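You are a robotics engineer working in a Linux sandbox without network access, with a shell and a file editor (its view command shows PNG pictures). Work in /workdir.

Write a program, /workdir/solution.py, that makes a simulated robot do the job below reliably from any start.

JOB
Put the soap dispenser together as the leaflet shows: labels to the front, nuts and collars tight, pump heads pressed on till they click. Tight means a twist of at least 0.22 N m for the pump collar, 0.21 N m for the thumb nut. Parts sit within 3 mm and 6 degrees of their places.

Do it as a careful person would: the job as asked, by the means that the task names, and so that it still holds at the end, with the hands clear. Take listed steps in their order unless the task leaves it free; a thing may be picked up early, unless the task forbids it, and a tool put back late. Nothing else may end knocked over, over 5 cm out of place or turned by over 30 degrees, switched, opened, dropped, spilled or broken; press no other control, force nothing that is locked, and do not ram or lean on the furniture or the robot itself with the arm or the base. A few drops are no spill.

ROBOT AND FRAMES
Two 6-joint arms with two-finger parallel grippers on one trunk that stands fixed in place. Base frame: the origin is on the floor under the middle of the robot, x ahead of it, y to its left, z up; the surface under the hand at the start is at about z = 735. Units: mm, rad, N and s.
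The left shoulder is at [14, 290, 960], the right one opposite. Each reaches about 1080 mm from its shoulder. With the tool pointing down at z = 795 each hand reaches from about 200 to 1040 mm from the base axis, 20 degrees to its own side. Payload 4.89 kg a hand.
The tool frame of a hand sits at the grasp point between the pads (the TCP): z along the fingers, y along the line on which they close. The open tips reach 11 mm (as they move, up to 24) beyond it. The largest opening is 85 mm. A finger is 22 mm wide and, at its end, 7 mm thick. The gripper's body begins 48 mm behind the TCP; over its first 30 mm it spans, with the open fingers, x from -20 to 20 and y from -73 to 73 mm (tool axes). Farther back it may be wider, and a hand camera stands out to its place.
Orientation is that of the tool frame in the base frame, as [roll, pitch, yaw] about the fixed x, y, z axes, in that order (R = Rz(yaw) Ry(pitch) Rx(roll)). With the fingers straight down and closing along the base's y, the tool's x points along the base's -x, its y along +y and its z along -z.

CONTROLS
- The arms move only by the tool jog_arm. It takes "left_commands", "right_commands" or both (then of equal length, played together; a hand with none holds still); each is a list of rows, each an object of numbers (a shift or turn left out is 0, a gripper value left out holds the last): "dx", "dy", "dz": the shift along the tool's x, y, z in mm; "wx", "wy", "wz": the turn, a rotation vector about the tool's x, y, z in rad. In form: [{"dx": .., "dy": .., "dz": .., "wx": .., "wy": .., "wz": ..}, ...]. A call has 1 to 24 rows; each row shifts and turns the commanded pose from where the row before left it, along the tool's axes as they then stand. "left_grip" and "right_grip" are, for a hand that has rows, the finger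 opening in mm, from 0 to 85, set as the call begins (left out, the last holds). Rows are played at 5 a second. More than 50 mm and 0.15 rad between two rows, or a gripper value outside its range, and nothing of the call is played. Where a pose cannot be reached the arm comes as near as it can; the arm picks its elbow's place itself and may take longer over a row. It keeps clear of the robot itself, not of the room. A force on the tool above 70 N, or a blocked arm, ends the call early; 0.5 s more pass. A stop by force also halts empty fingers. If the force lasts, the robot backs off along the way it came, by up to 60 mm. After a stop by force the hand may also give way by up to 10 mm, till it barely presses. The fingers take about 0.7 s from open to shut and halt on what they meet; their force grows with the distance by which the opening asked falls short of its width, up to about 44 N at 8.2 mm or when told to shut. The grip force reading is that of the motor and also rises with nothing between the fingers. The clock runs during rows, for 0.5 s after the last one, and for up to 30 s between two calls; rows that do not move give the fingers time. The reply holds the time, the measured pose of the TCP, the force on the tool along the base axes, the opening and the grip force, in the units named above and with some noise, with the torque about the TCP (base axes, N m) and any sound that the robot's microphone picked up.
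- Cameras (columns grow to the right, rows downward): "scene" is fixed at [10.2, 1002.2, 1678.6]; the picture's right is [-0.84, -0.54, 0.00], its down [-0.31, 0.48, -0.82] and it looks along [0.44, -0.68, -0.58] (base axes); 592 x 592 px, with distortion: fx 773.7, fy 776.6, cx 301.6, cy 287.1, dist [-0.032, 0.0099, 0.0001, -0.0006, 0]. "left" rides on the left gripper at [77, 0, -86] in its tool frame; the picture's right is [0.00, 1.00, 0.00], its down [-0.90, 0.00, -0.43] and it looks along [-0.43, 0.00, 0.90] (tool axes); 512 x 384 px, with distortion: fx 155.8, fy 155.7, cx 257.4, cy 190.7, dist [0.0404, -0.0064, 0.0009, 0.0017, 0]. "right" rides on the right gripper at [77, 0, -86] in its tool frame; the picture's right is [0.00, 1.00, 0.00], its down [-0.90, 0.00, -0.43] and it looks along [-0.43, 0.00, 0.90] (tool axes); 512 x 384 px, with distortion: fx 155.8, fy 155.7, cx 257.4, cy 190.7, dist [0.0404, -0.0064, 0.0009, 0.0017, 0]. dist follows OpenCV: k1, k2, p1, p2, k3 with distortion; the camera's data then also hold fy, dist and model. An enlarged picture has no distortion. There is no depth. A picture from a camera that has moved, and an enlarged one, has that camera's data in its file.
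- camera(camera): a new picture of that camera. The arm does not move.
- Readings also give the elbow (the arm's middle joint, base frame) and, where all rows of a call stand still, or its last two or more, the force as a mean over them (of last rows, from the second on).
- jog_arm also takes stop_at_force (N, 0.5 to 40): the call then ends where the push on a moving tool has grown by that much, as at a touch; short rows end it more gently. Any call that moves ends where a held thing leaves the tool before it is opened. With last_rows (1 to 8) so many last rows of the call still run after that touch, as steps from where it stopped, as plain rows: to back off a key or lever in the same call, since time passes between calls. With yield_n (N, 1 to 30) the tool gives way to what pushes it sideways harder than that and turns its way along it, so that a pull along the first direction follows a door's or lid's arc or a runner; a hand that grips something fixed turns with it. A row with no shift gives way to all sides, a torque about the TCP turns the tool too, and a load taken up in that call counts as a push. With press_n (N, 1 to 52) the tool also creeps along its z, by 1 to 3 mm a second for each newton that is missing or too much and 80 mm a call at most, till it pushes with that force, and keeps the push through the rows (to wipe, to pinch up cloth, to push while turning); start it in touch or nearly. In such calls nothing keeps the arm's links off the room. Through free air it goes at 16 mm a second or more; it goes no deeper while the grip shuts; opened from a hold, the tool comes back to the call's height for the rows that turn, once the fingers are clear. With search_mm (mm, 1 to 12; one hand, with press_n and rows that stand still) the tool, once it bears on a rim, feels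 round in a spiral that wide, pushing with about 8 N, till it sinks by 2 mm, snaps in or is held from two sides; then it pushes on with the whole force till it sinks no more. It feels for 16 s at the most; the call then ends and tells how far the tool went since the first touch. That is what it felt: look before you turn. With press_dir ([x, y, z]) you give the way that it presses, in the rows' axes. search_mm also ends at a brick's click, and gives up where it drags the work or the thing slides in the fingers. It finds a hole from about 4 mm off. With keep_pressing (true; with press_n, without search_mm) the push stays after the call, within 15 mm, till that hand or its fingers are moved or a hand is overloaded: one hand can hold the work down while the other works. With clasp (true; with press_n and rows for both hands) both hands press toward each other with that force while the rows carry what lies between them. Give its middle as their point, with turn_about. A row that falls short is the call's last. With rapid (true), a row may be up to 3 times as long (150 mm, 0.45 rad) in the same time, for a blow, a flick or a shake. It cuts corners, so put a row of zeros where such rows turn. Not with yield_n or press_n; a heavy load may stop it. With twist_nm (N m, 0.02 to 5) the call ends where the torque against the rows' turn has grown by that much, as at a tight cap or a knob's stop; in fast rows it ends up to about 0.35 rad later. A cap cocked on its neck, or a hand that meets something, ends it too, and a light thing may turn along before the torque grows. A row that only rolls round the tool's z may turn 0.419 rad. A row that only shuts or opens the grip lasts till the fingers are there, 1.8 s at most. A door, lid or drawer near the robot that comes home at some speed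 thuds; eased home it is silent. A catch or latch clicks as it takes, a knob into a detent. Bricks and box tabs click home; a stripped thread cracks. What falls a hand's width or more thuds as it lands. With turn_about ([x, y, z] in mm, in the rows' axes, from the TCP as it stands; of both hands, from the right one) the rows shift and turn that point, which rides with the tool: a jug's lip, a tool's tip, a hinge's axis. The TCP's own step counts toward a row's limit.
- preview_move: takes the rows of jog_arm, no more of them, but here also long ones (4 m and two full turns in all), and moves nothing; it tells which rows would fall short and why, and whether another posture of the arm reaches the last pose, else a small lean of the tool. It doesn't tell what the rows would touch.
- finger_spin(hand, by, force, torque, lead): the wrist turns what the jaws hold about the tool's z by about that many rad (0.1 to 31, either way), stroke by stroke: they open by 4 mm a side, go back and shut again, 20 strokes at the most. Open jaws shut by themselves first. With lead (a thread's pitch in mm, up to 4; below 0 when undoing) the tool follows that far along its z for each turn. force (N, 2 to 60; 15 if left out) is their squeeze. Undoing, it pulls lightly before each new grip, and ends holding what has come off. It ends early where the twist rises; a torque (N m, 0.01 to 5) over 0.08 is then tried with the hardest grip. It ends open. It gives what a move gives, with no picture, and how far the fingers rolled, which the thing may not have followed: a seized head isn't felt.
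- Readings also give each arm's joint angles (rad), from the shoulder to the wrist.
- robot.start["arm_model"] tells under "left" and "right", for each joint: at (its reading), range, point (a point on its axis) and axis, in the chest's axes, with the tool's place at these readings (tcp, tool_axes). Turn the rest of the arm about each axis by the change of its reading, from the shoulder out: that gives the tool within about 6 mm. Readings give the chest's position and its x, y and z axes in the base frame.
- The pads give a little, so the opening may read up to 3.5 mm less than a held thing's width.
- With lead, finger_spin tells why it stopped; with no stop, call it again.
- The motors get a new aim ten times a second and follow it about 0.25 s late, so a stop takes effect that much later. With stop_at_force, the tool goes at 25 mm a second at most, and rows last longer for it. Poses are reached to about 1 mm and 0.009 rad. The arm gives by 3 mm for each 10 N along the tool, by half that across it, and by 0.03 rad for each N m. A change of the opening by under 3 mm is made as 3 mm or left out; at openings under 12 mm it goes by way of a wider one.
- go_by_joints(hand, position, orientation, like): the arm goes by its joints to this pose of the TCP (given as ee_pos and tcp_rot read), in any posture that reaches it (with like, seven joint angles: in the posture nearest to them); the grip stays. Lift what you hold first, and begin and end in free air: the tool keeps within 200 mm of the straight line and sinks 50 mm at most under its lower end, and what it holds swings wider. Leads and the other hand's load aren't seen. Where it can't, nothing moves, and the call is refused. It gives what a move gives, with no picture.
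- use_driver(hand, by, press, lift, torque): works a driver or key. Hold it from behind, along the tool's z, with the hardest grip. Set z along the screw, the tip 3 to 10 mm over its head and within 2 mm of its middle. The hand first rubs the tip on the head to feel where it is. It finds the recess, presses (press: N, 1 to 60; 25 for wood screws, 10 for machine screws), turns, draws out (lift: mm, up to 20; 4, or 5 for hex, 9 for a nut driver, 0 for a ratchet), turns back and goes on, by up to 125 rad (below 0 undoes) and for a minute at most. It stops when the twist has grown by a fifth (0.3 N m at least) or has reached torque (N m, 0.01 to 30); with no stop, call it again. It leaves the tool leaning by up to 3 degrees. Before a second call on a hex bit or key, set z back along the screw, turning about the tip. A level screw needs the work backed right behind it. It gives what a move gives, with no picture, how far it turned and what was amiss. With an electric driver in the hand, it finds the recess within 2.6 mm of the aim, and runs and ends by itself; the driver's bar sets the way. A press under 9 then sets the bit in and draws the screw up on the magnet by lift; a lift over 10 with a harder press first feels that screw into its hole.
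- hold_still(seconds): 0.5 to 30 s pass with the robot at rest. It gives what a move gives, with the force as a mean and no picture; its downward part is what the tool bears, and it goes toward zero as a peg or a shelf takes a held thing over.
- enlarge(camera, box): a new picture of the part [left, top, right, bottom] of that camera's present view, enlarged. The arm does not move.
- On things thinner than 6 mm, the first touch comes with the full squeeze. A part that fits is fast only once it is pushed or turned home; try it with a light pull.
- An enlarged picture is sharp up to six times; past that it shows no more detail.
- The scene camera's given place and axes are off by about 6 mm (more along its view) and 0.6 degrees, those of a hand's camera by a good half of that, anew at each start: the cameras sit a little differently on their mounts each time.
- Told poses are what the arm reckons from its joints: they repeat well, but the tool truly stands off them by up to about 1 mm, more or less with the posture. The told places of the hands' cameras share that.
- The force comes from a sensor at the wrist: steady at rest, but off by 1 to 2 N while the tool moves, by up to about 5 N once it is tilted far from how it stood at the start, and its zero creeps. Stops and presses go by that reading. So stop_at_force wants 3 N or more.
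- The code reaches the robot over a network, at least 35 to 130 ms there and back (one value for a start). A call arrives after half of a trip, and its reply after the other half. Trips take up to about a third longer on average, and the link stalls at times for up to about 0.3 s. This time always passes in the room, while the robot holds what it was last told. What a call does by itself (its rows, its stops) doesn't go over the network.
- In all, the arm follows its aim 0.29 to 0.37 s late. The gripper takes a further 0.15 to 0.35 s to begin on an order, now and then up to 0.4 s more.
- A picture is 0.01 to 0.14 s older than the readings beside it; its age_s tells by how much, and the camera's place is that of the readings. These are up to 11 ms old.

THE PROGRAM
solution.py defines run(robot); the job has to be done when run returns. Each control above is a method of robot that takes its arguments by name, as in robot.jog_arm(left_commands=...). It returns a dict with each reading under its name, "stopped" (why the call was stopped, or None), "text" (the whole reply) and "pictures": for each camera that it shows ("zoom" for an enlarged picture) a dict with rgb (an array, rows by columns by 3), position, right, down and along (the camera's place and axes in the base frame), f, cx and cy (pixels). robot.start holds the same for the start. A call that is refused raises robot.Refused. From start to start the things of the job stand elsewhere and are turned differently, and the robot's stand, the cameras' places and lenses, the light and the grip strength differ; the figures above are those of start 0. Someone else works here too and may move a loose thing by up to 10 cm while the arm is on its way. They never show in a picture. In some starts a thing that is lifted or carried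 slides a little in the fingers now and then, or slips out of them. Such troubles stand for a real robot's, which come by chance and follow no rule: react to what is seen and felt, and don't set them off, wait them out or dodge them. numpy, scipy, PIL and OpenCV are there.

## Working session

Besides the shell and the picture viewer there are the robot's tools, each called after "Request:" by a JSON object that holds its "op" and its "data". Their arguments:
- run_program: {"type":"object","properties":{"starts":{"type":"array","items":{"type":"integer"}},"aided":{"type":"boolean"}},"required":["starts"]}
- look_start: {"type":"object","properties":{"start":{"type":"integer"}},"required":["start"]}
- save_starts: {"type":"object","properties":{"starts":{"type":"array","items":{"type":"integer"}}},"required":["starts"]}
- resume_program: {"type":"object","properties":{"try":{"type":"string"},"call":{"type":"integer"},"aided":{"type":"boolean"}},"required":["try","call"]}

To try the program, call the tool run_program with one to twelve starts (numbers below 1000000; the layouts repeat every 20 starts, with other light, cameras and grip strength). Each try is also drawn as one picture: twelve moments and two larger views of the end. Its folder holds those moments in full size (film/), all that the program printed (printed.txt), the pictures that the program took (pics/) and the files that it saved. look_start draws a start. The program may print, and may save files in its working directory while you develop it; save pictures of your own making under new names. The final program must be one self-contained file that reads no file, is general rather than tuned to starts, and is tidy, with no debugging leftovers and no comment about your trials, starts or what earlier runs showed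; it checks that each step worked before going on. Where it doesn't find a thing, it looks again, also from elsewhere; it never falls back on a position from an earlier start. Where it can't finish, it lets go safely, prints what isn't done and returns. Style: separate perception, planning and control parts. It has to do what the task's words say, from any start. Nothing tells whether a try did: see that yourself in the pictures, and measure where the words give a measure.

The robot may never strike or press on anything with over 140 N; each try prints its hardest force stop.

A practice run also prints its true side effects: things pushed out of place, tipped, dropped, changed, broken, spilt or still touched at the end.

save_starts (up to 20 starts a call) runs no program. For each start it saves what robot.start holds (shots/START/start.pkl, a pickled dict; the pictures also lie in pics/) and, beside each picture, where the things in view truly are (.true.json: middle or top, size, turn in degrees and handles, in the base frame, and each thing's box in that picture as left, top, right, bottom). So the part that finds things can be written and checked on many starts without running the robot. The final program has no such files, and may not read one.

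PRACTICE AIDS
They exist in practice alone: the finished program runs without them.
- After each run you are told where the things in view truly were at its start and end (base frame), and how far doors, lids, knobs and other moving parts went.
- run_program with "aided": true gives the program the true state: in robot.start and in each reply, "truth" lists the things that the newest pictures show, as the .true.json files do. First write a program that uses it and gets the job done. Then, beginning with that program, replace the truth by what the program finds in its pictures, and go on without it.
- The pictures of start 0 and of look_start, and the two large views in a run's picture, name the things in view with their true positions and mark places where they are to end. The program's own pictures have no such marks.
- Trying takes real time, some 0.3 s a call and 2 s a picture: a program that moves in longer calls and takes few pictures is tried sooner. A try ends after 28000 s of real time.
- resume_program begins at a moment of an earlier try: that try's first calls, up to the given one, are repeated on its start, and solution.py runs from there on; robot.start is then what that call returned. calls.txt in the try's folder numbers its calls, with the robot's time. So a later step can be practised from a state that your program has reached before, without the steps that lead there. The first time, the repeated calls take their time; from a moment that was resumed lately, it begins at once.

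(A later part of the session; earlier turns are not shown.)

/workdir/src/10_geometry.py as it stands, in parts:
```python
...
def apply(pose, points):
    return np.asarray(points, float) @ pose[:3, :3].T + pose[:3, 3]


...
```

Request:
{"op": "resume_program", "data": {"try": "runs/018_start118", "call": 679, "aided": true}}

```text
start 118: the program ran to its end; ended at 1252 s after 32 calls; force stops 0; side effects: sd head2 is still touched; picture: runs/019_start118/film.png
truly, at the start (base frame, mm): dispenser stand middle [724.0, -81.0, 816.0], turned -92.0 degrees; green dispenser bottle middle [548.0, 445.0, 762.0], turned -102.0 degrees; dip pump middle [758.0, -307.0, 828.0], turned -92.0 degrees; green name tag middle [574.0, -452.0, 764.0], turned -92.0 degrees; orange dispenser bottle middle [799.0, 237.0, 813.0], turned -95.0 degrees; dip pump middle [756.0, -382.0, 828.0], turned -92.0 degrees; orange name tag middle [578.0, -302.0, 764.0], turned -92.0 degrees; purple dispenser bottle middle [746.0, 317.0, 813.0], turned -98.0 degrees; dip pump middle [754.0, -457.0, 828.0], turned -92.0 degrees; purple name tag middle [576.0, -377.0, 764.0], turned -92.0 degrees; lock bar middle [584.0, -77.0, 759.0], turned -92.0 degrees; pump collar middle [677.0, 219.0, 757.0], turned -92.0 degrees; pump head middle [674.0, -327.0, 758.0], turned 67.0 degrees; pump collar middle [670.0, 290.0, 757.0], turned 15.0 degrees; pump head middle [655.0, -379.0, 758.0], turned -92.0 degrees; pump collar middle [684.0, 123.0, 757.0], turned 130.0 degrees
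truly, at the end (base frame, mm): dispenser stand middle [724.0, -81.0, 816.0], turned -92.0 degrees; green dispenser bottle middle [731.0, -2.0, 825.0], turned -92.0 degrees; dip pump middle [731.0, -2.0, 851.0], turned -58.0 degrees; green name tag middle [693.0, -2.0, 776.0], turned -92.0 degrees; orange dispenser bottle middle [729.0, -81.0, 825.0], turned -91.0 degrees; dip pump middle [729.0, -81.0, 851.0], turned -76.0 degrees; orange name tag middle [691.0, -79.0, 776.0], turned -92.0 degrees; purple dispenser bottle middle [727.0, -159.0, 825.0], turned -92.0 degrees; dip pump middle [727.0, -159.0, 851.0], turned -63.0 degrees; purple name tag middle [689.0, -157.0, 776.0], turned -91.0 degrees; lock bar middle [730.0, -80.0, 867.0], turned -92.0 degrees; pump collar middle [727.0, -159.0, 888.0], turned -146.0 degrees; pump head middle [712.0, -158.0, 928.0], turned -91.0 degrees; pump collar middle [729.0, -81.0, 888.0], turned -22.0 degrees; pump head middle [716.0, -2.0, 927.0], turned -91.0 degrees; pump collar middle [731.0, -2.0, 888.0], turned 90.0 degrees
4.0 [728.1, -80.4, 956.8] [0.7, -0.4, 0.7] 25.6 
1.0 [728.1, -80.2, 955.8] [0.8, -0.4, 1.2] 25.6 
1.0 [728.1, -80.2, 955.3] [0.4, -0.2, 1.8] 25.6 
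1.0 [727.9, -80.5, 955.1] [0.7, -0.4, 2.8] 25.6 
1.0 [727.9, -80.5, 954.7] [0.3, -0.2, 4.4] 25.6 
1.0 [728.0, -80.2, 954.5] [0.4, -0.1, 5.9] 25.6 
1.0 [728.1, -80.3, 954.2] [-0.2, 0.2, 7.8] 25.6 
1.0 [728.1, -80.3, 954.1] [0.1, 0.1, 8.2] 25.6 
1.0 [728.3, -80.5, 953.5] [-0.1, 0.1, 9.6] 25.6 
1.0 [728.3, -80.5, 953.1] [-0.5, 0.5, 11.3] 25.6 
1.0 [728.4, -80.6, 953.0] [-0.1, 0.4, 11.7] 25.6 
1.0 [728.5, -80.6, 952.8] [-0.6, 0.4, 12.9] 25.6 
1.0 [728.4, -80.6, 951.6] [-0.9, 0.4, 13.7] 25.6 
1.0 [728.5, -80.7, 951.6] [-0.9, 0.6, 15.6] 25.6 
1.0 [728.5, -80.7, 951.5] [-1.0, 0.8, 17.2] 25.6 
1.0 [728.3, -81.0, 951.2] [0.1, 1.4, 18.3] 25.6 
1.0 [728.3, -80.7, 951.2] [0.5, 0.2, 18.8] 25.6 
1.0 [728.5, -80.9, 951.1] [-1.1, 1.3, 20.4] 25.6 
1.0 [728.8, -80.8, 951.0] [-1.4, 1.3, 22.4] 25.6 
1.0 [728.6, -80.7, 950.8] [-0.6, 0.0, 24.4] 25.6 
1.0 [728.8, -80.9, 950.5] [-1.8, 1.5, 25.4] 25.6 
1.0 [728.5, -81.0, 950.4] [-1.3, 0.0, 27.7] 25.6 
1.0 [728.5, -81.0, 950.3] [-1.1, 0.4, 28.5] 25.6 
1.0 [728.5, -81.0, 950.0] [-1.4, 0.1, 29.5] 25.6 
1.0 [728.8, -80.9, 949.7] [-1.2, 0.1, 31.1] 25.6 
1.0 [728.9, -81.2, 948.3] [-0.8, -0.4, 31.1] 25.6 
1.0 [728.6, -81.4, 947.2] [0.6, 0.5, 30.7] 25.6 
1.0 [728.8, -81.4, 946.7] [-0.2, -0.1, 30.2] 25.6 
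1.0 [728.7, -81.4, 945.4] [1.0, 1.0, 30.2] 25.6 
1.0 [729.2, -81.4, 944.3] [0.1, 0.9, 29.7] 25.6 
1.0 [729.1, -81.5, 943.8] [1.1, 2.2, 29.7] 25.2
```

```bash
cd /workdir; ls runs/019_start118/pics | tail -4; awk '/^MOUNT #636/,/^PICK #664/' runs/018_start118/printed.txt | grep -E '^    #|near pump head' | cut -c1-150; python3 -c "
import cv2,glob
f=sorted(glob.glob('runs/019_start118/pics/*zoom*.png'))[-1]; cv2.imwrite('viz/a.png',(255*(cv2.imread(f)/255.)**.55).astype('uint8'))"
```

```text
764_zoom.json
764_zoom.png
    #637 t1155 r n24  p[720.8, -174.5, 1009.4] F[-0.4, -1.2, 0.0] Mz0.00 w25.6 g37  
    #638 t1156 r n3  p[727.2, -157.8, 1008.9] F[-0.5, -1.2, 0.5] Mz0.00 w25.6 g36  
    #642 t1160 r n1  p[727.8, -158.9, 1008.9] F[-0.6, -1.3, 0.4] Mz0.00 w25.6 g36  
    #643 t1162 r n4  p[727.8, -159.1, 962.0] F[-0.4, -0.5, 0.4] Mz0.00 w25.6 g36  
    #644 t1162 r n1  p[727.3, -158.2, 961.1] F[-0.1, -0.8, 0.9] Mz0.01 w25.6 g37  
    #645 t1164 r n5 {'force': 15} p[727.3, -158.3, 951.1] F[-1.2, -1.2, 10.8] Mz0.03 w25.6 g37  
    #646 t1165 r n1  p[727.2, -158.4, 951.2] F[-0.3, -1.1, 1.0] Mz0.02 w25.6 g37  
    #647 t1167 r n1 {'grip': 38.0} p[727.1, -158.1, 951.9] F[-0.4, -0.6, 0.7] Mz0.02 w38.0 g0  
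    #648 t1168 r n3  p[727.5, -158.1, 1002.1] F[-0.6, -0.6, -0.1] Mz0.01 w38.0 g0  
  near pump head [154] score 0.83 (727.1 -158.2 920.9 yaw -91.4 tilt 0.0) moved [-0.35  0.09  0.  ] 0.0 TRUE d[-0.81 -0.17  0.6 ] yaw -91.0 tilt 0
    #650 t1170 r n1 {'grip': 50.0} p[727.1, -158.3, 1019.1] F[-0.5, -0.7, 0.1] Mz-0.01 w50.0 g0  
  near pump head [157] score 0.83 (727.2 -158.3 920.9 yaw -91.3 tilt 0.0) moved [ 0.24  0.01 -0.  ] 0.0 TRUE d[-0.87 -0.    0.6 ] yaw -91.0 tilt 0
    #653 t1174 r n1 {'grip': 0.0} p[727.1, -158.3, 1019.0] F[-0.2, -1.0, 0.2] Mz-0.01 w0.0 g32  
    #654 t1176 r n4  p[727.4, -159.1, 978.6] F[-0.4, -0.3, 0.7] Mz0.02 w0.0 g33  
    #655 t1177 r n1  p[727.0, -158.0, 979.0] F[-0.3, -0.4, 0.7] Mz0.02 w0.0 g33  
    #656 t1180 r n10 {'force': 10} p[727.3, -158.2, 967.9] F[-0.3, -0.4, 1.3] Mz0.01 w0.0 g35 STOP the force on the tool changed by as much as was as 
    #657 t1181 r n2  p[727.5, -158.1, 967.8] F[-0.9, -0.7, 6.4] Mz0.01 w0.0 g35  
    #658 t1182 r n2  p[727.6, -158.0, 967.7] F[-1.9, -1.2, 12.3] Mz0.01 w0.0 g35  
    #659 t1183 r n2  p[727.5, -158.0, 967.1] F[-2.0, -0.8, 15.6] Mz0.01 w0.0 g34  
    #660 t1184 r n2  p[727.7, -158.0, 962.9] F[-3.0, -1.2, 14.9] Mz0.02 w0.0 g36  ['heard: snap']
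    #661 t1186 r n4  p[727.5, -158.9, 976.1] F[-0.6, -0.6, -0.1] Mz-0.01 w0.0 g33  
    #662 t1187 r n2 {'grip': 50.0} p[727.5, -158.8, 1018.7] F[-0.4, -1.0, 0.2] Mz0.00 w50.4 g0  
  near pump head [160] score 0.81 (727.8 -158.2 916.0 yaw -91.2 tilt 0.0) moved [ 0.28  0.   -0.  ] 0.1 TRUE d[-0.51 -0.14  0.48] yaw -91.0 tilt 0
```

View /workdir/viz/a.png

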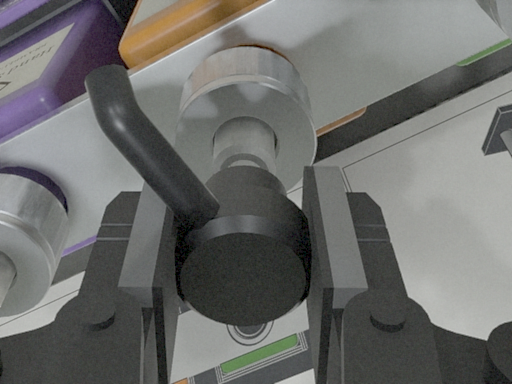

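```bash
cd /workdir && awk '/^PICK #455/,/^PICK #5[0-9][0-9]/' runs/018_start118/printed.txt | grep -vE 'near stand' | cut -c1-130 | head -62 | tail -56; cat > solution.py <<'EOF'
import numpy as np
def run(robot):
    s='left'
    def jog(rows,**k):
        return robot.jog_arm(**{s+'_commands':rows+[{},{}]},**k)
    def say(t,r): print(t,r[s+'_ee_pos'],r[s+'_contact_force'],[l for l in r['text'].split('\n') if 'heard' in l] or '')
    for dx,dy in ((0,0),(1,0),(0,1),(-1,0),(0,-1),(2,0),(0,2),(-2,0),(0,-2),(3.5,0),(0,3.5),(-3.5,0),(0,-3.5),(0,0)):
        jog([dict(dx=dx,dy=dy)])
        say((dx,dy),jog([dict(dz=2)]*5))
        jog([dict(dz=-5)]*2+[dict(dx=-dx,dy=-dy)])
EOF
```

```text
PICK #455 pump collar left w34 tilt 15 real 1558
    #456 t821 l n13 {'grip': 46.0} p[575.9, 256.4, 824.2] F[1.6, 1.2, 1.0] Mz-0.05 w46.4 g0  
  near pump collar [103] score 0.65 (595.0 256.2 747.0 yaw 0.0 tilt 0.0) moved [ 0.35 -0.25 -0.  ] 0.0 TRUE d[-0.97 -0.16 -0.  ] y
    #458 t823 l n2  p[578.7, 255.4, 813.8] F[0.4, 0.4, 0.6] Mz-0.02 w46.4 g0  
    #459 t824 l n1  p[578.7, 257.0, 813.4] F[1.2, 1.1, 0.1] Mz-0.04 w46.4 g0  
    #460 t826 l n9 {'force': 8} p[589.0, 256.3, 775.9] F[1.4, 0.1, 0.5] Mz-0.01 w46.4 g0  
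    #461 t828 l n1 {'grip': 24.0} p[589.0, 256.4, 776.0] F[1.4, 0.1, 0.7] Mz-0.01 w33.6 g37  
    #462 t829 l n4  p[588.3, 256.6, 824.6] F[0.8, 1.3, -0.8] Mz-0.06 w33.6 g37  
MOUNT #462 ('pump collar', (78, 0, 131)) (726.7 -158.0 878.0 yaw -46.4 tilt 0.0) real 1581
    #463 t834 l n19  p[722.3, -154.0, 991.8] F[0.6, 1.6, 0.0] Mz-0.05 w33.6 g37  
  inhand pump collar 104 score 0.68 was 0.65 [-0.04  0.08 -0.32] [ 0.02 -0.3  -0.  ] TRUE d[-0.45  0.34  0.19] yaw -138.0 tilt 0
  near dip pump [107] score 0.58 (727.0 -157.2 773.5 yaw -61.4 tilt 0.0) moved [-0.12  0.21  0.  ] 0.0 TRUE d[0.04 0.23 0.49] yaw 
    #467 t837 l n1  p[723.1, -153.2, 991.7] F[0.2, 1.4, 0.1] Mz-0.03 w33.6 g37  
    #468 t838 l n4  p[722.7, -152.7, 945.1] F[-0.6, 1.3, -0.1] Mz-0.01 w33.6 g37  
    #469 t839 l n1  p[722.7, -152.8, 944.2] F[0.2, 0.6, 0.4] Mz0.00 w33.6 g37  
    #470 t842 l n11 {'force': 6.0} p[723.0, -154.0, 915.7] F[0.8, 0.6, 4.2] Mz-0.03 w33.6 g37  
    #471 t843 l n1  p[723.0, -154.1, 916.2] F[0.4, 1.1, -0.4] Mz-0.02 w33.6 g37  
    #472 t845 l n1 {'grip': 46.0} p[723.0, -154.0, 916.3] F[0.4, 1.2, 0.0] Mz-0.02 w46.4 g0  
    #473 t846 l n3  p[713.7, -143.6, 964.5] F[0.4, 1.4, 0.2] Mz-0.05 w46.4 g0  
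  near pump collar [108] score 0.66 (727.4 -158.7 886.6 yaw -46.4 tilt 0.0) moved [ 0.48 -1.51  0.  ] 0.0 TRUE d[-0.45  0.76  0.44
SCREW #474 pump collar real 1617
    #475 t850 l n18  p[329.3, 344.2, 1080.2] F[-0.2, 0.3, 0.4] Mz0.02 w46.4 g0  
    #476 t856 r n24 {'grip': 46.0} p[682.2, -179.4, 1080.2] F[-0.7, -0.9, 0.1] Mz0.02 w46.4 g0  
    #477 t859 r n6 {'grip': 46.0} p[728.0, -158.6, 963.0] F[-0.3, -0.3, 0.8] Mz0.03 w46.4 g0  
  near pump collar [111] score 0.75 (726.6 -157.7 886.6 yaw -46.1 tilt 0.0) moved [-0.83  0.29  0.  ] 0.0 TRUE d[ 0.43 -0.3   0.44
    #480 t862 r n2  p[727.1, -157.4, 953.0] F[-0.6, -0.5, 0.9] Mz0.03 w46.4 g0  
    #481 t863 r n1  p[726.3, -158.1, 952.2] F[-0.5, -0.4, 0.8] Mz0.03 w46.4 g0  
    #482 t866 r n9 {'force': 8} p[726.7, -158.1, 913.3] F[-0.3, -0.6, 0.6] Mz0.04 w46.4 g0  
    #483 t868 r n1 {'grip': 24.0} p[726.7, -158.1, 913.3] F[-0.3, -0.7, 0.7] Mz0.04 w33.2 g44  
    #484 t871 r n15 {'nm': 0.22} p[726.5, -158.3, 910.3] F[-0.3, -1.5, 3.1] Mz0.06 w33.2 g45  
    #485 t872 r n1 {'grip': 46.0} p[726.4, -158.3, 910.2] F[-0.6, -0.4, 0.8] Mz0.03 w46.0 g0  
    #486 t876 r n14 {'nm': 0.5} p[726.1, -158.0, 910.1] F[-0.5, -0.4, 0.5] Mz0.01 w46.0 g0  
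    #487 t877 r n1  p[726.1, -158.0, 910.1] F[-0.6, -0.7, 0.5] Mz0.02 w46.0 g0  
    #488 t879 r n1 {'grip': 24.0} p[726.1, -158.0, 910.1] F[-0.3, -1.0, 0.8] Mz0.02 w33.6 g38  
    #489 t882 r n15 {'nm': 0.22} p[726.3, -158.1, 907.7] F[-0.6, -1.0, 3.0] Mz0.05 w33.6 g38  
    #490 t884 r n1 {'grip': 46.0} p[726.2, -158.1, 907.7] F[-0.3, -0.7, 0.6] Mz0.02 w46.4 g0  
    #491 t887 r n14 {'nm': 0.5} p[726.2, -158.0, 907.2] F[-0.6, -0.6, 0.6] Mz0.02 w46.4 g0  
    #492 t888 r n1  p[726.3, -158.0, 907.3] F[-0.7, -0.7, 0.6] Mz0.03 w46.4 g0  
    #493 t890 r n1 {'grip': 24.0} p[726.2, -158.0, 907.4] F[-0.7, -0.5, 0.6] Mz0.02 w32.8 g38  
    #494 t893 r n15 {'nm': 0.22} p[726.5, -158.2, 904.6] F[-0.5, -1.0, 3.0] Mz0.06 w32.8 g37  
    #495 t895 r n1 {'grip': 46.0} p[726.5, -158.2, 904.5] F[-0.5, -0.6, 0.4] Mz0.03 w45.6 g0  
    #496 t898 r n14 {'nm': 0.5} p[726.7, -158.3, 903.5] F[-0.2, -0.6, 0.3] Mz0.01 w46.0 g0  
    #497 t899 r n1  p[726.8, -158.3, 903.6] F[-0.4, -0.4, 0.2] Mz0.02 w46.0 g0  
    #498 t900 r n1 {'grip': 24.0} p[726.8, -158.3, 903.7] F[-0.6, -0.4, 0.5] Mz0.03 w33.2 g37  
    #499 t902 r n3 {'nm': 0.22} p[727.2, -158.2, 903.2] F[0.5, 0.2, 0.6] Mz0.04 w33.2 g37  
    #500 t907 r n24 {'nm': 0.22} p[727.0, -158.2, 903.0] F[-0.5, -0.8, 0.5] Mz0.04 w33.2 g37 STOP the torque grew by the amount as
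    #501 t908 r n1 {'nm': 1} p[727.0, -158.2, 902.9] F[-0.1, -0.4, 0.8] Mz0.02 w33.2 g37  
    #502 t909 r n1 {'nm': 1} p[726.9, -158.3, 902.9] F[-1.1, -1.1, 0.4] Mz0.22 w33.2 g37  
    #503 t910 r n1 {'nm': 1} p[726.9, -158.3, 902.9] F[-0.6, -0.8, 0.9] Mz0.44 w33.2 g37  
    #504 t910 r n1 {'nm': 1} p[726.9, -158.2, 902.9] F[-0.3, -0.8, 0.7] Mz0.52 w33.2 g38  
    #505 t912 r n1 {'grip': 46.0} p[726.9, -158.2, 902.9] F[-0.5, -0.7, 0.5] Mz0.02 w46.0 g0  
    #506 t913 r n2  p[726.4, -158.4, 953.1] F[-0.5, -0.6, 0.3] Mz0.01 w46.0 g0  
   final height 0.048168195502285016
  near pump collar [114] score 0.66 (727.2 -158.1 878.0 yaw -46.4 tilt 0.0) moved [ 0.24 -0.07  0.  ] 0.0 TRUE d[-0.19 -0.93 -0.02
PICK #508 pump collar left w34 tilt 0 real 1812
```

Request:
{"op": "resume_program", "data": {"try": "runs/018_start118", "call": 679}}

```text
start 118: the program ran to its end; ended at 1290 s after 42 calls; force stops 0; side effects: sd head2 is still touched; picture: runs/020_start118/film.png
truly, at the start (base frame, mm): dispenser stand middle [724.0, -81.0, 816.0], turned -92.0 degrees; green dispenser bottle middle [548.0, 445.0, 762.0], turned -102.0 degrees; dip pump middle [758.0, -307.0, 828.0], turned -92.0 degrees; green name tag middle [574.0, -452.0, 764.0], turned -92.0 degrees; orange dispenser bottle middle [799.0, 237.0, 813.0], turned -95.0 degrees; dip pump middle [756.0, -382.0, 828.0], turned -92.0 degrees; orange name tag middle [578.0, -302.0, 764.0], turned -92.0 degrees; purple dispenser bottle middle [746.0, 317.0, 813.0], turned -98.0 degrees; dip pump middle [754.0, -457.0, 828.0], turned -92.0 degrees; purple name tag middle [576.0, -377.0, 764.0], turned -92.0 degrees; lock bar middle [584.0, -77.0, 759.0], turned -92.0 degrees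; pump collar middle [677.0, 219.0, 757.0], turned -92.0 degrees; pump head middle [674.0, -327.0, 758.0], turned 67.0 degrees; pump collar middle [670.0, 290.0, 757.0], turned 15.0 degrees; pump head middle [655.0, -379.0, 758.0], turned -92.0 degrees; pump collar middle [684.0, 123.0, 757.0], turned 130.0 degrees
truly, at the end (base frame, mm): dispenser stand middle [724.0, -81.0, 816.0], turned -92.0 degrees; green dispenser bottle middle [731.0, -2.0, 825.0], turned -92.0 degrees; dip pump middle [731.0, -2.0, 851.0], turned -58.0 degrees; green name tag middle [693.0, -2.0, 776.0], turned -92.0 degrees; orange dispenser bottle middle [729.0, -81.0, 825.0], turned -92.0 degrees; dip pump middle [729.0, -81.0, 851.0], turned -77.0 degrees; orange name tag middle [691.0, -79.0, 776.0], turned -92.0 degrees; purple dispenser bottle middle [727.0, -159.0, 825.0], turned -92.0 degrees; dip pump middle [727.0, -159.0, 851.0], turned -63.0 degrees; purple name tag middle [689.0, -157.0, 776.0], turned -91.0 degrees; lock bar middle [730.0, -80.0, 867.0], turned -92.0 degrees; pump collar middle [727.0, -159.0, 888.0], turned -146.0 degrees; pump head middle [712.0, -158.0, 928.0], turned -91.0 degrees; pump collar middle [729.0, -81.0, 888.0], turned -22.0 degrees; pump head middle [716.0, -2.0, 927.0], turned -91.0 degrees; pump collar middle [731.0, -2.0, 888.0], turned 90.0 degrees
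(0, 0) [728.2, -80.0, 954.4] [-0.8, 0.5, 6.3] 
(1, 0) [727.8, -80.4, 954.3] [-0.5, 0.7, 6.6] 
(0, 1) [728.5, -80.2, 954.1] [-0.7, -0.5, 7.1] 
(-1, 0) [729.1, -81.2, 954.0] [-0.5, 1.2, 6.5] 
(0, -1) [728.2, -81.4, 954.1] [-0.1, 0.9, 6.5] 
(2, 0) [726.8, -79.7, 954.2] [2.4, -0.8, 7.7] 
(0, 2) [728.9, -79.8, 954.2] [-0.4, -0.3, 6.6] 
(-2, 0) [729.9, -81.6, 956.4] [-1.0, 1.3, 10.2] 
(0, -2) [727.3, -82.7, 957.8] [-1.0, 1.7, 13.1] 
(3.5, 0) [725.6, -79.0, 957.9] [-1.6, 1.0, 13.7] 
(0, 3.5) [729.6, -78.9, 956.4] [-0.4, -1.6, 9.9] 
(-3.5, 0) [731.0, -82.6, 957.8] [-0.9, 0.9, 13.3] 
(0, -3.5) [726.5, -83.7, 957.8] [-1.1, 0.4, 13.8] 
(0, 0) [728.2, -80.9, 954.0] [0.4, 0.5, 7.3]
```

```bash
cd /workdir && awk '/^PICK #508/,/^PICK #5[6-9][0-9]/' runs/018_start118/printed.txt | grep -vE "near stand|'grip': 46|nm': 0.5|n1  p" | cut -c1-170; grep -E "^(PICK|MOUNT).*dip pump" runs/018_start118/printed.txt;  awk '/^MOUNT.*dip pump., \(0/,/^PICK/' runs/018_start118/printed.txt | grep -vE "near stand" | cut -c1-170
```

```text
PICK #508 pump collar left w34 tilt 0 real 1812
    #509 t919 r n14  p[330.2, -346.5, 1079.0] F[-0.3, -0.6, 0.2] Mz0.02 w46.0 g0  
  near pump collar [115] score 0.67 (670.2 289.8 747.0 yaw 0.0 tilt 0.0) moved [-0.55 -0.12 -0.  ] 0.0 TRUE d[-0.21  0.19  0.  ] yaw 15.0 tilt 0
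    #512 t924 l n2  p[668.5, 288.6, 812.3] F[0.2, 0.2, 1.0] Mz0.02 w46.4 g0  
    #514 t927 l n9 {'force': 8} p[670.6, 289.6, 774.0] F[-0.1, 0.2, 0.7] Mz0.03 w46.4 g0  
    #515 t929 l n1 {'grip': 24.0} p[670.6, 289.6, 774.0] F[0.5, 0.3, 0.6] Mz0.02 w32.4 g36  
    #516 t930 l n4  p[670.4, 289.5, 822.7] F[-0.2, 0.2, 0.3] Mz0.01 w32.4 g36  
MOUNT #516 ('pump collar', (0, 0, 131)) (728.1 -79.4 878.0 yaw -31.3 tilt 0.0) real 1830
    #517 t935 l n17  p[730.1, -79.5, 989.5] F[0.1, 0.1, -0.2] Mz0.01 w32.4 g36  
  inhand pump collar 116 score 0.67 was 0.66 [-0.01  0.11  0.06] [-0.02 -0.28  0.  ] TRUE d[-0.76  0.32 -0.5 ] yaw -16.0 tilt 0
  near dip pump [119] score 0.62 (728.4 -79.7 773.5 yaw -76.5 tilt 0.0) moved [0.79 0.44 0.  ] 0.0 TRUE d[-0.44 -0.3   0.48] yaw -76.0 tilt 0
    #522 t940 l n4  p[728.3, -79.8, 942.3] F[0.1, 0.9, 0.2] Mz0.01 w32.4 g36  
    #524 t944 l n11 {'force': 6.0} p[728.7, -80.3, 913.8] F[0.7, 0.0, 1.4] Mz0.01 w32.4 g37 STOP the force on the tool changed by as much as was as 
    #527 t947 l n3  p[729.1, -80.5, 963.8] F[-0.6, 0.4, 0.4] Mz0.00 w45.6 g0  
  near pump collar [120] score 0.62 (728.7 -80.2 886.6 yaw -31.3 tilt 0.0) moved [ 0.21 -0.53  0.  ] 0.0 TRUE d[-0.67  0.25  0.43] yaw -16.0 tilt 0
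SCREW #528 pump collar real 1873
  near pump collar [123] score 0.72 (728.2 -79.8 886.6 yaw -31.2 tilt 0.0) moved [-0.23  0.47  0.  ] 0.0 TRUE d[-0.19 -0.24  0.43] yaw -16.0 tilt 0
    #532 t957 l n2  p[727.7, -80.0, 952.8] F[0.3, 0.4, 0.5] Mz0.01 w45.6 g0  
    #534 t960 l n9 {'force': 8} p[728.8, -79.5, 912.8] F[0.0, 0.9, 0.5] Mz0.02 w45.6 g0  
    #535 t962 l n1 {'grip': 24.0} p[728.8, -79.6, 912.9] F[0.6, 1.3, 0.8] Mz0.01 w33.6 g40  
    #536 t965 l n14 {'nm': 0.22} p[728.9, -79.9, 910.3] F[0.1, 0.0, -0.3] Mz0.04 w33.6 g40  
    #540 t972 l n1 {'grip': 24.0} p[728.7, -79.6, 910.1] F[-0.8, 0.7, 1.0] Mz0.02 w32.8 g38  
    #541 t976 l n14 {'nm': 0.22} p[728.6, -79.5, 907.7] F[-0.3, -0.2, 0.6] Mz0.06 w32.8 g37  
    #545 t983 l n1 {'grip': 24.0} p[728.8, -79.8, 907.6] F[0.0, 0.2, 1.2] Mz0.01 w33.2 g38  
    #546 t986 l n14 {'nm': 0.22} p[728.4, -79.9, 905.2] F[-0.6, -1.2, 1.4] Mz0.04 w33.2 g37  
    #550 t994 l n1 {'grip': 24.0} p[728.8, -79.8, 904.4] F[0.6, 1.1, 0.3] Mz0.01 w33.6 g37  
    #551 t995 l n3 {'nm': 0.22} p[728.5, -80.0, 904.1] F[0.4, 0.3, -0.2] Mz0.04 w33.6 g37  
    #552 t1000 l n24 {'nm': 0.22} p[728.6, -79.9, 903.7] F[0.0, 0.4, 0.1] Mz0.01 w33.6 g37 STOP the torque grew by the amount asked; the commanded 
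    #553 t1001 l n1 {'nm': 1} p[728.4, -80.1, 903.6] F[0.0, 0.3, 0.1] Mz0.03 w33.6 g37  
    #554 t1002 l n1 {'nm': 1} p[728.6, -80.2, 903.6] F[0.3, 0.0, -0.3] Mz0.22 w33.6 g37  
    #555 t1003 l n1 {'nm': 1} p[728.6, -80.3, 903.6] F[0.3, -0.2, 0.2] Mz0.26 w33.6 g37  
    #556 t1004 l n1 {'nm': 1} p[728.6, -80.4, 903.6] F[-0.4, 0.1, -0.7] Mz0.23 w33.2 g37  
    #557 t1004 l n1 {'nm': 1} p[728.7, -80.4, 903.6] F[-0.3, 0.8, -0.2] Mz0.21 w33.2 g37  
    #558 t1005 l n1 {'nm': 1} p[728.7, -80.4, 903.4] F[-0.3, 0.0, -0.2] Mz0.18 w33.2 g36  
    #559 t1006 l n1 {'nm': 1} p[728.7, -80.4, 903.4] F[0.0, -0.1, 0.0] Mz0.17 w33.2 g36  
    #560 t1008 l n1 {'nm': 1} p[728.7, -80.5, 903.4] F[-0.4, 0.6, 0.5] Mz0.12 w33.2 g43  
    #561 t1009 l n1 {'nm': 1} p[728.7, -80.5, 903.3] F[-0.1, 0.9, 1.1] Mz0.07 w32.8 g44  
    #562 t1010 l n1 {'nm': 1} p[728.7, -80.5, 903.3] F[-0.5, 0.2, 0.9] Mz0.15 w32.8 g43  
    #563 t1010 l n1 {'nm': 1} p[728.8, -80.6, 903.3] F[-0.3, 0.3, 0.7] Mz0.23 w32.8 g43  
    #564 t1012 l n1 {'nm': 1} p[728.8, -80.6, 903.3] F[-0.2, 0.9, 0.3] Mz0.35 w32.4 g43  
    #565 t1012 l n1 {'nm': 1} p[728.8, -80.6, 903.3] F[0.1, 0.3, -0.1] Mz0.37 w32.4 g43  
    #567 t1015 l n2  p[728.7, -80.7, 953.1] F[0.5, 0.5, 0.1] Mz0.01 w45.6 g0  
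   final height 0.0
  near pump collar [126] score 0.61 (729.1 -80.7 878.0 yaw -31.3 tilt 0.0) moved [ 0.61 -0.35 -0.  ] 0.0 TRUE d[-0.1  -0.25 -0.02] yaw -23.0 tilt 0
PICK #569 pump head right w26 tilt 0 real 2114
PICK #335 dip pump right w14 tilt 0 real 1107
MOUNT #342 ('dip pump', (-78, 0, 26.5)) (731.7 -2.2 773.5 yaw -61.3 tilt 0.0) real 1124
PICK #355 dip pump right w14 tilt 0 real 1164
MOUNT #362 ('dip pump', (0, 0, 26.5)) (729.2 -80.5 773.5 yaw -76.4 tilt 0.0) real 1183
PICK #375 dip pump right w14 tilt 0 real 1230
MOUNT #382 ('dip pump', (78, 0, 26.5)) (727.4 -158.4 773.5 yaw -61.4 tilt 0.0) real 1246
MOUNT #362 ('dip pump', (0, 0, 26.5)) (729.2 -80.5 773.5 yaw -76.4 tilt 0.0) real 1183
    #363 t642 r n12  p[730.0, -80.5, 1089.6] F[-0.7, -0.6, 0.6] Mz0.00 w14.0 g42  
  inhand dip pump 74 score 0.55 was 0.45 [-1.97 -0.12  1.91] [-0.02 -0.01 -0.  ] TRUE d[ 0.62 -0.61 -0.1 ] yaw -76.0 tilt 0
  near bottle [77] score 0.79 (729.2 -79.5 759.0 yaw -91.0 tilt 0.0) moved [-0.3   0.75  0.  ] 1.2 TRUE d[-0.25 -0.55 -0.51] yaw -92.0 tilt 0
    #367 t645 r n1  p[730.3, -79.6, 1089.6] F[-0.9, -0.5, 0.5] Mz0.01 w14.0 g41  
    #368 t647 r n4  p[730.3, -79.5, 1043.2] F[-0.3, -0.2, 0.6] Mz0.02 w14.0 g42  
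    #369 t648 r n1  p[728.9, -79.5, 1042.6] F[0.1, -0.4, 0.8] Mz0.01 w14.0 g42  
    #370 t653 r n24 {'force': 6.0} p[729.1, -79.5, 970.9] F[-0.2, -0.7, 0.5] Mz0.02 w14.0 g42  
    #371 t658 r n18 {'force': 6.0} p[728.7, -79.7, 921.5] F[-0.4, -0.6, 1.9] Mz0.02 w14.0 g41 STOP the force on the tool changed by as much as was as 
    #372 t658 r n1  p[728.7, -79.7, 921.5] F[-0.6, -0.1, 1.4] Mz0.01 w14.0 g42  
    #373 t660 r n1 {'grip': 26.0} p[728.7, -79.7, 921.5] F[-0.3, -0.3, 0.9] Mz0.01 w26.4 g0  
    #374 t661 r n3  p[728.8, -79.6, 971.7] F[0.0, -0.3, 0.1] Mz0.00 w26.4 g0  
  near dip pump [78] score 0.61 (728.2 -79.5 773.5 yaw -76.4 tilt 0.0) moved [-1.09 -0.03  0.  ] 0.0 TRUE d[-0.16 -0.52  0.49] yaw -76.0 tilt 0
PICK #375 dip pump right w14 tilt 0 real 1230
```

```bash
cd /workdir && cat > solution.py <<'EOF'
import numpy as np
def run(robot):
    s='left'
    def jog(rows,**k):
        return robot.jog_arm(**{s+'_commands':rows+[{},{}]},**k)
    def say(t,r): print(t,r[s+'_ee_pos'],r[s+'_contact_force'],r[s+'_wrist_torque'][2],[l for l in r['text'].split('\n') if 'heard' in l] or '')
    for w in (dict(wz=.1),dict(wz=-.1),dict(wz=.26),dict(wz=-.26),dict(wz=.4),dict(wx=.04),dict(wx=-.04),dict(wy=.04),dict(wy=-.04)):
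        jog([w],turn_about=[0,0,30])
        say(w,jog([dict(dz=2)]*5))
        jog([dict(dz=-5)]*2)
        jog([{k:-v for k,v in w.items()}],turn_about=[0,0,30])
    jog([dict(dz=-20),dict(dx=-30)])
    r=robot.enlarge(camera=s,box=[200,150,320,240])
    t=r['truth']; t=t['things'] if isinstance(t,dict) else t
    print([(x['name'],x['centre'],x['tilt']) for x in t if 'pump' in x['name']], r['truth'].keys() if isinstance(r['truth'],dict) else '')
EOF
for d in runs/01[78]_start*; do echo -n "$(basename $d): "; grep -A2 -E "^PICK.*(pump head|dip pump)" $d/printed.txt | grep -oE "near (pump head|dip pump).*score [0-9.]+ \([-0-9.]+ [-0-9.]+" | awk '{printf "%s%d ", substr($3,1,1), $NF}'; echo; done
```

```text
017_start103: p-310 p-385 h-237 h-387 
017_start104: p-262 p-337 h-185 h-336 
017_start106: p-325 p-399 h-249 h-399 
017_start107: p-326 p-401 h-324 h-409 
017_start108: p-167 p-316 h-165 h-240 
017_start109: p-249 p-324 h-178 h-328 
018_start111: p-286 p-361 h-211 
018_start112: p-285 p-360 h-284 h-345 
018_start113: p-289 p-364 
018_start116: p-274 p-348 h-188 h-336 
018_start117: p-297 p-372 h-295 h-370 
018_start118: p-306 p-381 p-455 h-454 h-320 
018_start119: p-225 p-300 p-327 h-145 h-219 
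018_start120: p-376 p-451 h-377 h-440 
018_start121: p-281 p-356 h-281 h-338 
018_start122: p-277 p-351 h-210 h-372 
018_start125: 
018_start134: p-162 p-161 h-89 h-164 
```

Request:
{"op": "resume_program", "data": {"try": "runs/018_start118", "call": 679, "aided": true}}

```text
start 118: the program ran to its end; ended at 1276 s after 38 calls; force stops 0; side effects: sd head2 is still touched; picture: runs/021_start118/film.png
truly, at the start (base frame, mm): dispenser stand middle [724.0, -81.0, 816.0], turned -92.0 degrees; green dispenser bottle middle [548.0, 445.0, 762.0], turned -102.0 degrees; dip pump middle [758.0, -307.0, 828.0], turned -92.0 degrees; green name tag middle [574.0, -452.0, 764.0], turned -92.0 degrees; orange dispenser bottle middle [799.0, 237.0, 813.0], turned -95.0 degrees; dip pump middle [756.0, -382.0, 828.0], turned -92.0 degrees; orange name tag middle [578.0, -302.0, 764.0], turned -92.0 degrees; purple dispenser bottle middle [746.0, 317.0, 813.0], turned -98.0 degrees; dip pump middle [754.0, -457.0, 828.0], turned -92.0 degrees; purple name tag middle [576.0, -377.0, 764.0], turned -92.0 degrees; lock bar middle [584.0, -77.0, 759.0], turned -92.0 degrees; pump collar middle [677.0, 219.0, 757.0], turned -92.0 degrees; pump head middle [674.0, -327.0, 758.0], turned 67.0 degrees; pump collar middle [670.0, 290.0, 757.0], turned 15.0 degrees; pump head middle [655.0, -379.0, 758.0], turned -92.0 degrees; pump collar middle [684.0, 123.0, 757.0], turned 130.0 degrees
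truly, at the end (base frame, mm): dispenser stand middle [724.0, -81.0, 816.0], turned -92.0 degrees; green dispenser bottle middle [731.0, -2.0, 825.0], turned -92.0 degrees; dip pump middle [731.0, -2.0, 851.0], turned -58.0 degrees; green name tag middle [693.0, -2.0, 776.0], turned -92.0 degrees; orange dispenser bottle middle [729.0, -81.0, 825.0], turned -92.0 degrees; dip pump middle [729.0, -81.0, 851.0], turned -77.0 degrees; orange name tag middle [691.0, -79.0, 776.0], turned -92.0 degrees; purple dispenser bottle middle [727.0, -159.0, 825.0], turned -92.0 degrees; dip pump middle [727.0, -159.0, 851.0], turned -63.0 degrees; purple name tag middle [689.0, -157.0, 776.0], turned -91.0 degrees; lock bar middle [730.0, -80.0, 867.0], turned -92.0 degrees; pump collar middle [727.0, -159.0, 888.0], turned -146.0 degrees; pump head middle [712.0, -158.0, 928.0], turned -91.0 degrees; pump collar middle [729.0, -81.0, 888.0], turned -22.0 degrees; pump head middle [716.0, -2.0, 927.0], turned -91.0 degrees; pump collar middle [731.0, -2.0, 888.0], turned 90.0 degrees
{'wz': 0.1} [728.2, -80.0, 954.3] [-0.9, 0.4, 6.5] 0.01 
{'wz': -0.1} [728.4, -80.6, 954.3] [-0.1, 0.3, 6.9] 0.01 
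{'wz': 0.26} [728.3, -80.9, 954.3] [-0.9, 0.4, 6.9] 0.03 
{'wz': -0.26} [728.5, -81.0, 954.2] [-0.4, -0.1, 6.4] 0.02 
{'wz': 0.4} [727.8, -81.0, 954.3] [-0.7, 0.6, 6.5] 0.01 
{'wx': 0.04} [728.8, -79.9, 954.0] [-0.5, 0.9, 6.9] 0.02 
{'wx': -0.04} [727.9, -81.3, 954.4] [-1.1, 0.1, 7.6] 0.02 
{'wy': 0.04} [729.0, -81.5, 954.2] [0.1, 0.3, 6.5] 0.02 
{'wy': -0.04} [727.4, -80.6, 954.1] [-0.3, 0.4, 6.5] 0.01 
[('dip pump', [731.0, -2.0, 851.0], 0), ('dip pump', [729.0, -81.0, 851.0], 0), ('dip pump', [727.0, -159.0, 851.0], 0), ('pump collar', [727.0, -159.0, 888.0], 0), ('pump head', [712.0, -158.0, 928.0], 0), ('pump collar', [729.0, -81.0, 888.0], 0), ('pump head', [716.0, -2.0, 927.0], 0), ('pump collar', [731.0, -2.0, 888.0], 0)]
```

```bash
cd /workdir && cat > solution.py <<'EOF'
import numpy as np
from scipy.spatial.transform import Rotation as R
def run(robot):
    s='left'; st={'r':robot.start}
    def jog(rows,**k):
        st['r']=robot.jog_arm(**{s+'_commands':rows},**k); return st['r']
    def say(t,r): print(t,r[s+'_ee_pos'],r[s+'_contact_force'],r[s+'_wrist_torque'][2],[l for l in r['text'].split('\n') if 'heard' in l] or '')
    def go(*p):
        for _ in range(2):
            r=st['r']; d=R.from_euler('xyz',r[s+'_tcp_rot']).inv().apply(np.array(p)-r[s+'_ee_pos']); n=int(np.linalg.norm(d)/15)+1
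            jog([dict(zip(('dx','dy','dz'),map(float,d/n)))]*n+[{}])
    def grip(w): jog([{}],left_grip=w)
    def truth():
        t=robot.camera(camera=s)['truth']; t=t['things'] if isinstance(t,dict) else t
        print([(x['name'][-6:],x['centre'][2],x['yaw']) for x in t if ('pump' in x['name'] or 'bottle' in x['name']) and abs(x['centre'][1]+81)<5])
    go(728,-80.4,1000); go(600,-60,1000); go(600,-60,777.5); grip(46); go(600,-60,1000); go(728.4,-80.6,1000); truth(); go(728.4,-80.6,903.5); grip(24)
    T=[]
    for i in range(25):
        r=jog([dict(wz=.02)]); T.append((r['left_wrist_torque'][2],r['left_grip_width']))
        if 'heard' in r['text']: say('h',r)
        if T[-1][0]>.6: break
    print(T); grip(46); go(728.4,-80.6,1000); jog([dict(wz=-.01*len(T))]*2); truth()
    go(600,-60,1000); go(600,-60,777.2); grip(16); go(600,-60,1000); go(728.4,-80.6,1000); go(728.4,-80.6,960.9)
    say('probe',jog([dict(dz=2)]*5+[{},{}]))
    for i in range(8):
        r=jog([dict(dz=2.5),{}]); say('',r)
        if 'snap' in r['text']: break
EOF
```

```text
(no output)
```

Request:
{"op": "resume_program", "data": {"try": "runs/018_start118", "call": 679, "aided": true}}

```text
start 118: the program ran to its end; ended at 1294 s after 51 calls; force stops 0; side effects: sd head2 is still touched; picture: runs/022_start118/film.png
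truly, at the start (base frame, mm): dispenser stand middle [724.0, -81.0, 816.0], turned -92.0 degrees; green dispenser bottle middle [548.0, 445.0, 762.0], turned -102.0 degrees; dip pump middle [758.0, -307.0, 828.0], turned -92.0 degrees; green name tag middle [574.0, -452.0, 764.0], turned -92.0 degrees; orange dispenser bottle middle [799.0, 237.0, 813.0], turned -95.0 degrees; dip pump middle [756.0, -382.0, 828.0], turned -92.0 degrees; orange name tag middle [578.0, -302.0, 764.0], turned -92.0 degrees; purple dispenser bottle middle [746.0, 317.0, 813.0], turned -98.0 degrees; dip pump middle [754.0, -457.0, 828.0], turned -92.0 degrees; purple name tag middle [576.0, -377.0, 764.0], turned -92.0 degrees; lock bar middle [584.0, -77.0, 759.0], turned -92.0 degrees; pump collar middle [677.0, 219.0, 757.0], turned -92.0 degrees; pump head middle [674.0, -327.0, 758.0], turned 67.0 degrees; pump collar middle [670.0, 290.0, 757.0], turned 15.0 degrees; pump head middle [655.0, -379.0, 758.0], turned -92.0 degrees; pump collar middle [684.0, 123.0, 757.0], turned 130.0 degrees
truly, at the end (base frame, mm): dispenser stand middle [724.0, -81.0, 816.0], turned -92.0 degrees; green dispenser bottle middle [731.0, -2.0, 825.0], turned -92.0 degrees; dip pump middle [731.0, -2.0, 851.0], turned -58.0 degrees; green name tag middle [693.0, -2.0, 776.0], turned -92.0 degrees; orange dispenser bottle middle [730.0, -81.0, 825.0], turned -92.0 degrees; dip pump middle [729.0, -81.0, 851.0], turned -78.0 degrees; orange name tag middle [691.0, -79.0, 776.0], turned -92.0 degrees; purple dispenser bottle middle [727.0, -159.0, 825.0], turned -92.0 degrees; dip pump middle [727.0, -159.0, 851.0], turned -63.0 degrees; purple name tag middle [689.0, -157.0, 776.0], turned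 -91.0 degrees; lock bar middle [730.0, -80.0, 867.0], turned -92.0 degrees; pump collar middle [727.0, -159.0, 888.0], turned -146.0 degrees; pump head middle [712.0, -158.0, 928.0], turned -91.0 degrees; pump collar middle [730.0, -81.0, 888.0], turned -26.0 degrees; pump head middle [716.0, -2.0, 927.0], turned -91.0 degrees; pump collar middle [731.0, -2.0, 888.0], turned 90.0 degrees
[('bottle', 825.0, -92.0), ('p pump', 851.0, -77.0), ('collar', 888.0, -22.0)]
[(0.07, 33.2), (0.14, 33.2), (0.05, 32.8), (0.23, 32.8), (0.28, 32.8), (0.36, 32.4), (0.44, 32.4), (0.46, 32.4), (0.51, 32.4), (0.58, 32.4), (0.61, 32.4)]
[('bottle', 825.0, -93.0), ('p pump', 851.0, -79.0), ('collar', 888.0, -27.0)]
probe [728.7, -80.6, 954.5] [-0.9, 0.5, 6.8] 0.02 
 [728.5, -80.8, 953.6] [-1.5, 0.9, 10.8] 0.02 
 [728.6, -80.9, 952.8] [-1.8, 1.4, 13.9] 0.03 
 [728.9, -81.2, 951.9] [-1.4, 0.9, 15.2] 0.04 
 [728.9, -81.3, 951.7] [-2.3, 1.2, 20.0] 0.04 
 [728.8, -81.1, 951.0] [-2.5, 1.7, 23.5] 0.03 
 [728.5, -81.0, 950.8] [-1.6, 0.6, 26.1] 0.02 
 [729.0, -81.5, 950.0] [-2.3, 1.3, 29.2] 0.0 
 [729.8, -81.5, 948.1] [-1.2, 0.5, 30.6] -0.03
```

```bash
cd /workdir && cat > solution.py <<'EOF'
import numpy as np
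from scipy.spatial.transform import Rotation as R
def run(robot):
    s='right'; st={'r':robot.start}
    def jog(rows,**k):
        st['r']=robot.jog_arm(**{s+'_commands':rows},**k); return st['r']
    def go(*p):
        for _ in range(2):
            r=st['r']; d=R.from_euler('xyz',r[s+'_tcp_rot']).inv().apply(np.array(p)-r[s+'_ee_pos']); n=int(np.linalg.norm(d)/15)+1
            jog([dict(zip(('dx','dy','dz'),map(float,d/n)))]*n+[{}])
    def truth():
        t=robot.camera(camera=s)['truth']; t=t['things'] if isinstance(t,dict) else t
        return [(x['foot_top_z'][1]-939,x['tilt']) for x in t if 'head' in x['name']][0]
    for p in ((728.4,-80.6),(727.3,-158.3)):
        go(*p,975); go(*p,960); jog([dict(dz=3)]); print(p)
        for i in range(12):
            r=jog([dict(dz=1.5),{}]); print('  h%.1f F%.1f'%(r[s+'_ee_pos'][2]-945.5,r[s+'_contact_force'][2]),truth(),'snap' in r['text'] or '',end=';')
        print()
EOF
```

```text
(no output)
```

Request:
{"op": "resume_program", "data": {"try": "runs/018_start118", "call": 644, "aided": true}}

```text
start 118: the program ran to its end; ended at 1204 s after 58 calls; force stops 0; side effects: sd head0 is still touched; sd head1 does not stay where it was left; sd nut0 does not stay where it was left; sd bar does not stay where it was left; sd head0 does not stay where it was left; sd collar1 does not stay where it was left; picture: runs/023_start118/film.png
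truly, at the start (base frame, mm): dispenser stand middle [724.0, -81.0, 816.0], turned -92.0 degrees; green dispenser bottle middle [548.0, 445.0, 762.0], turned -102.0 degrees; dip pump middle [758.0, -307.0, 828.0], turned -92.0 degrees; green name tag middle [574.0, -452.0, 764.0], turned -92.0 degrees; orange dispenser bottle middle [799.0, 237.0, 813.0], turned -95.0 degrees; dip pump middle [756.0, -382.0, 828.0], turned -92.0 degrees; orange name tag middle [578.0, -302.0, 764.0], turned -92.0 degrees; purple dispenser bottle middle [746.0, 317.0, 813.0], turned -98.0 degrees; dip pump middle [754.0, -457.0, 828.0], turned -92.0 degrees; purple name tag middle [576.0, -377.0, 764.0], turned -92.0 degrees; lock bar middle [584.0, -77.0, 759.0], turned -92.0 degrees; pump collar middle [677.0, 219.0, 757.0], turned -92.0 degrees; pump head middle [674.0, -327.0, 758.0], turned 67.0 degrees; pump collar middle [670.0, 290.0, 757.0], turned 15.0 degrees; pump head middle [655.0, -379.0, 758.0], turned -92.0 degrees; pump collar middle [684.0, 123.0, 757.0], turned 130.0 degrees
truly, at the end (base frame, mm): dispenser stand middle [731.0, -130.0, 836.0], turned -99.0 degrees; green dispenser bottle middle [748.0, -56.0, 856.0], turned -99.0 degrees; dip pump middle [748.0, -60.0, 881.0], turned -65.0 degrees; green name tag middle [709.0, -43.0, 808.0], turned -99.0 degrees; orange dispenser bottle middle [736.0, -133.0, 845.0], turned -99.0 degrees; dip pump middle [737.0, -137.0, 870.0], turned -84.0 degrees; orange name tag middle [698.0, -119.0, 797.0], turned -99.0 degrees; purple dispenser bottle middle [724.0, -209.0, 834.0], turned -100.0 degrees; dip pump middle [724.0, -212.0, 860.0], turned -70.0 degrees; purple name tag middle [686.0, -196.0, 787.0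], turned -99.0 degrees; lock bar middle [737.0, -137.0, 886.0], turned -99.0 degrees; pump collar middle [724.0, -217.0, 896.0], turned -153.0 degrees; pump head middle [722.0, -153.0, 945.0], turned -77.0 degrees; pump collar middle [737.0, -143.0, 907.0], turned -29.0 degrees; pump head middle [734.0, -68.0, 957.0], turned -98.0 degrees; pump collar middle [749.0, -65.0, 917.0], turned 83.0 degrees
(728.4, -80.6)
  h9.9 F0.4 (10.0, 0) ;  h9.4 F2.2 (9.0, 0) ;  h8.5 F4.3 (8.0, 0) ;  h7.8 F5.7 (7.0, 0) ;  h7.0 F7.9 (7.0, 0) ;  h6.3 F7.7 (6.0, 0) ;  h5.9 F10.0 (5.0, 0) ;  h5.5 F12.1 (5.0, 0) ;  h5.0 F14.3 (5.0, 0) ;  h4.4 F16.3 (4.0, 0) ;  h4.0 F17.7 (4.0, 1) ;  h0.6 F14.4 (0.0, 0) True;
(727.3, -158.3)
  h16.4 F26.8 (25.0, 15) ;  h15.0 F26.5 (25.0, 15) ;  h14.4 F28.4 (25.0, 15) ;  h11.8 F26.7 (24.0, 15) ;  h11.3 F27.7 (24.0, 15) ;  h10.7 F29.7 (23.0, 14) ;  h7.5 F26.1 (23.0, 14) ;  h7.0 F27.6 (23.0, 14) ;  h4.0 F24.6 (23.0, 14) ;  h2.5 F23.6 (23.0, 14) ;  h0.8 F24.0 (22.0, 13) ;  h0.4 F25.6 (22.0, 13) ;
```

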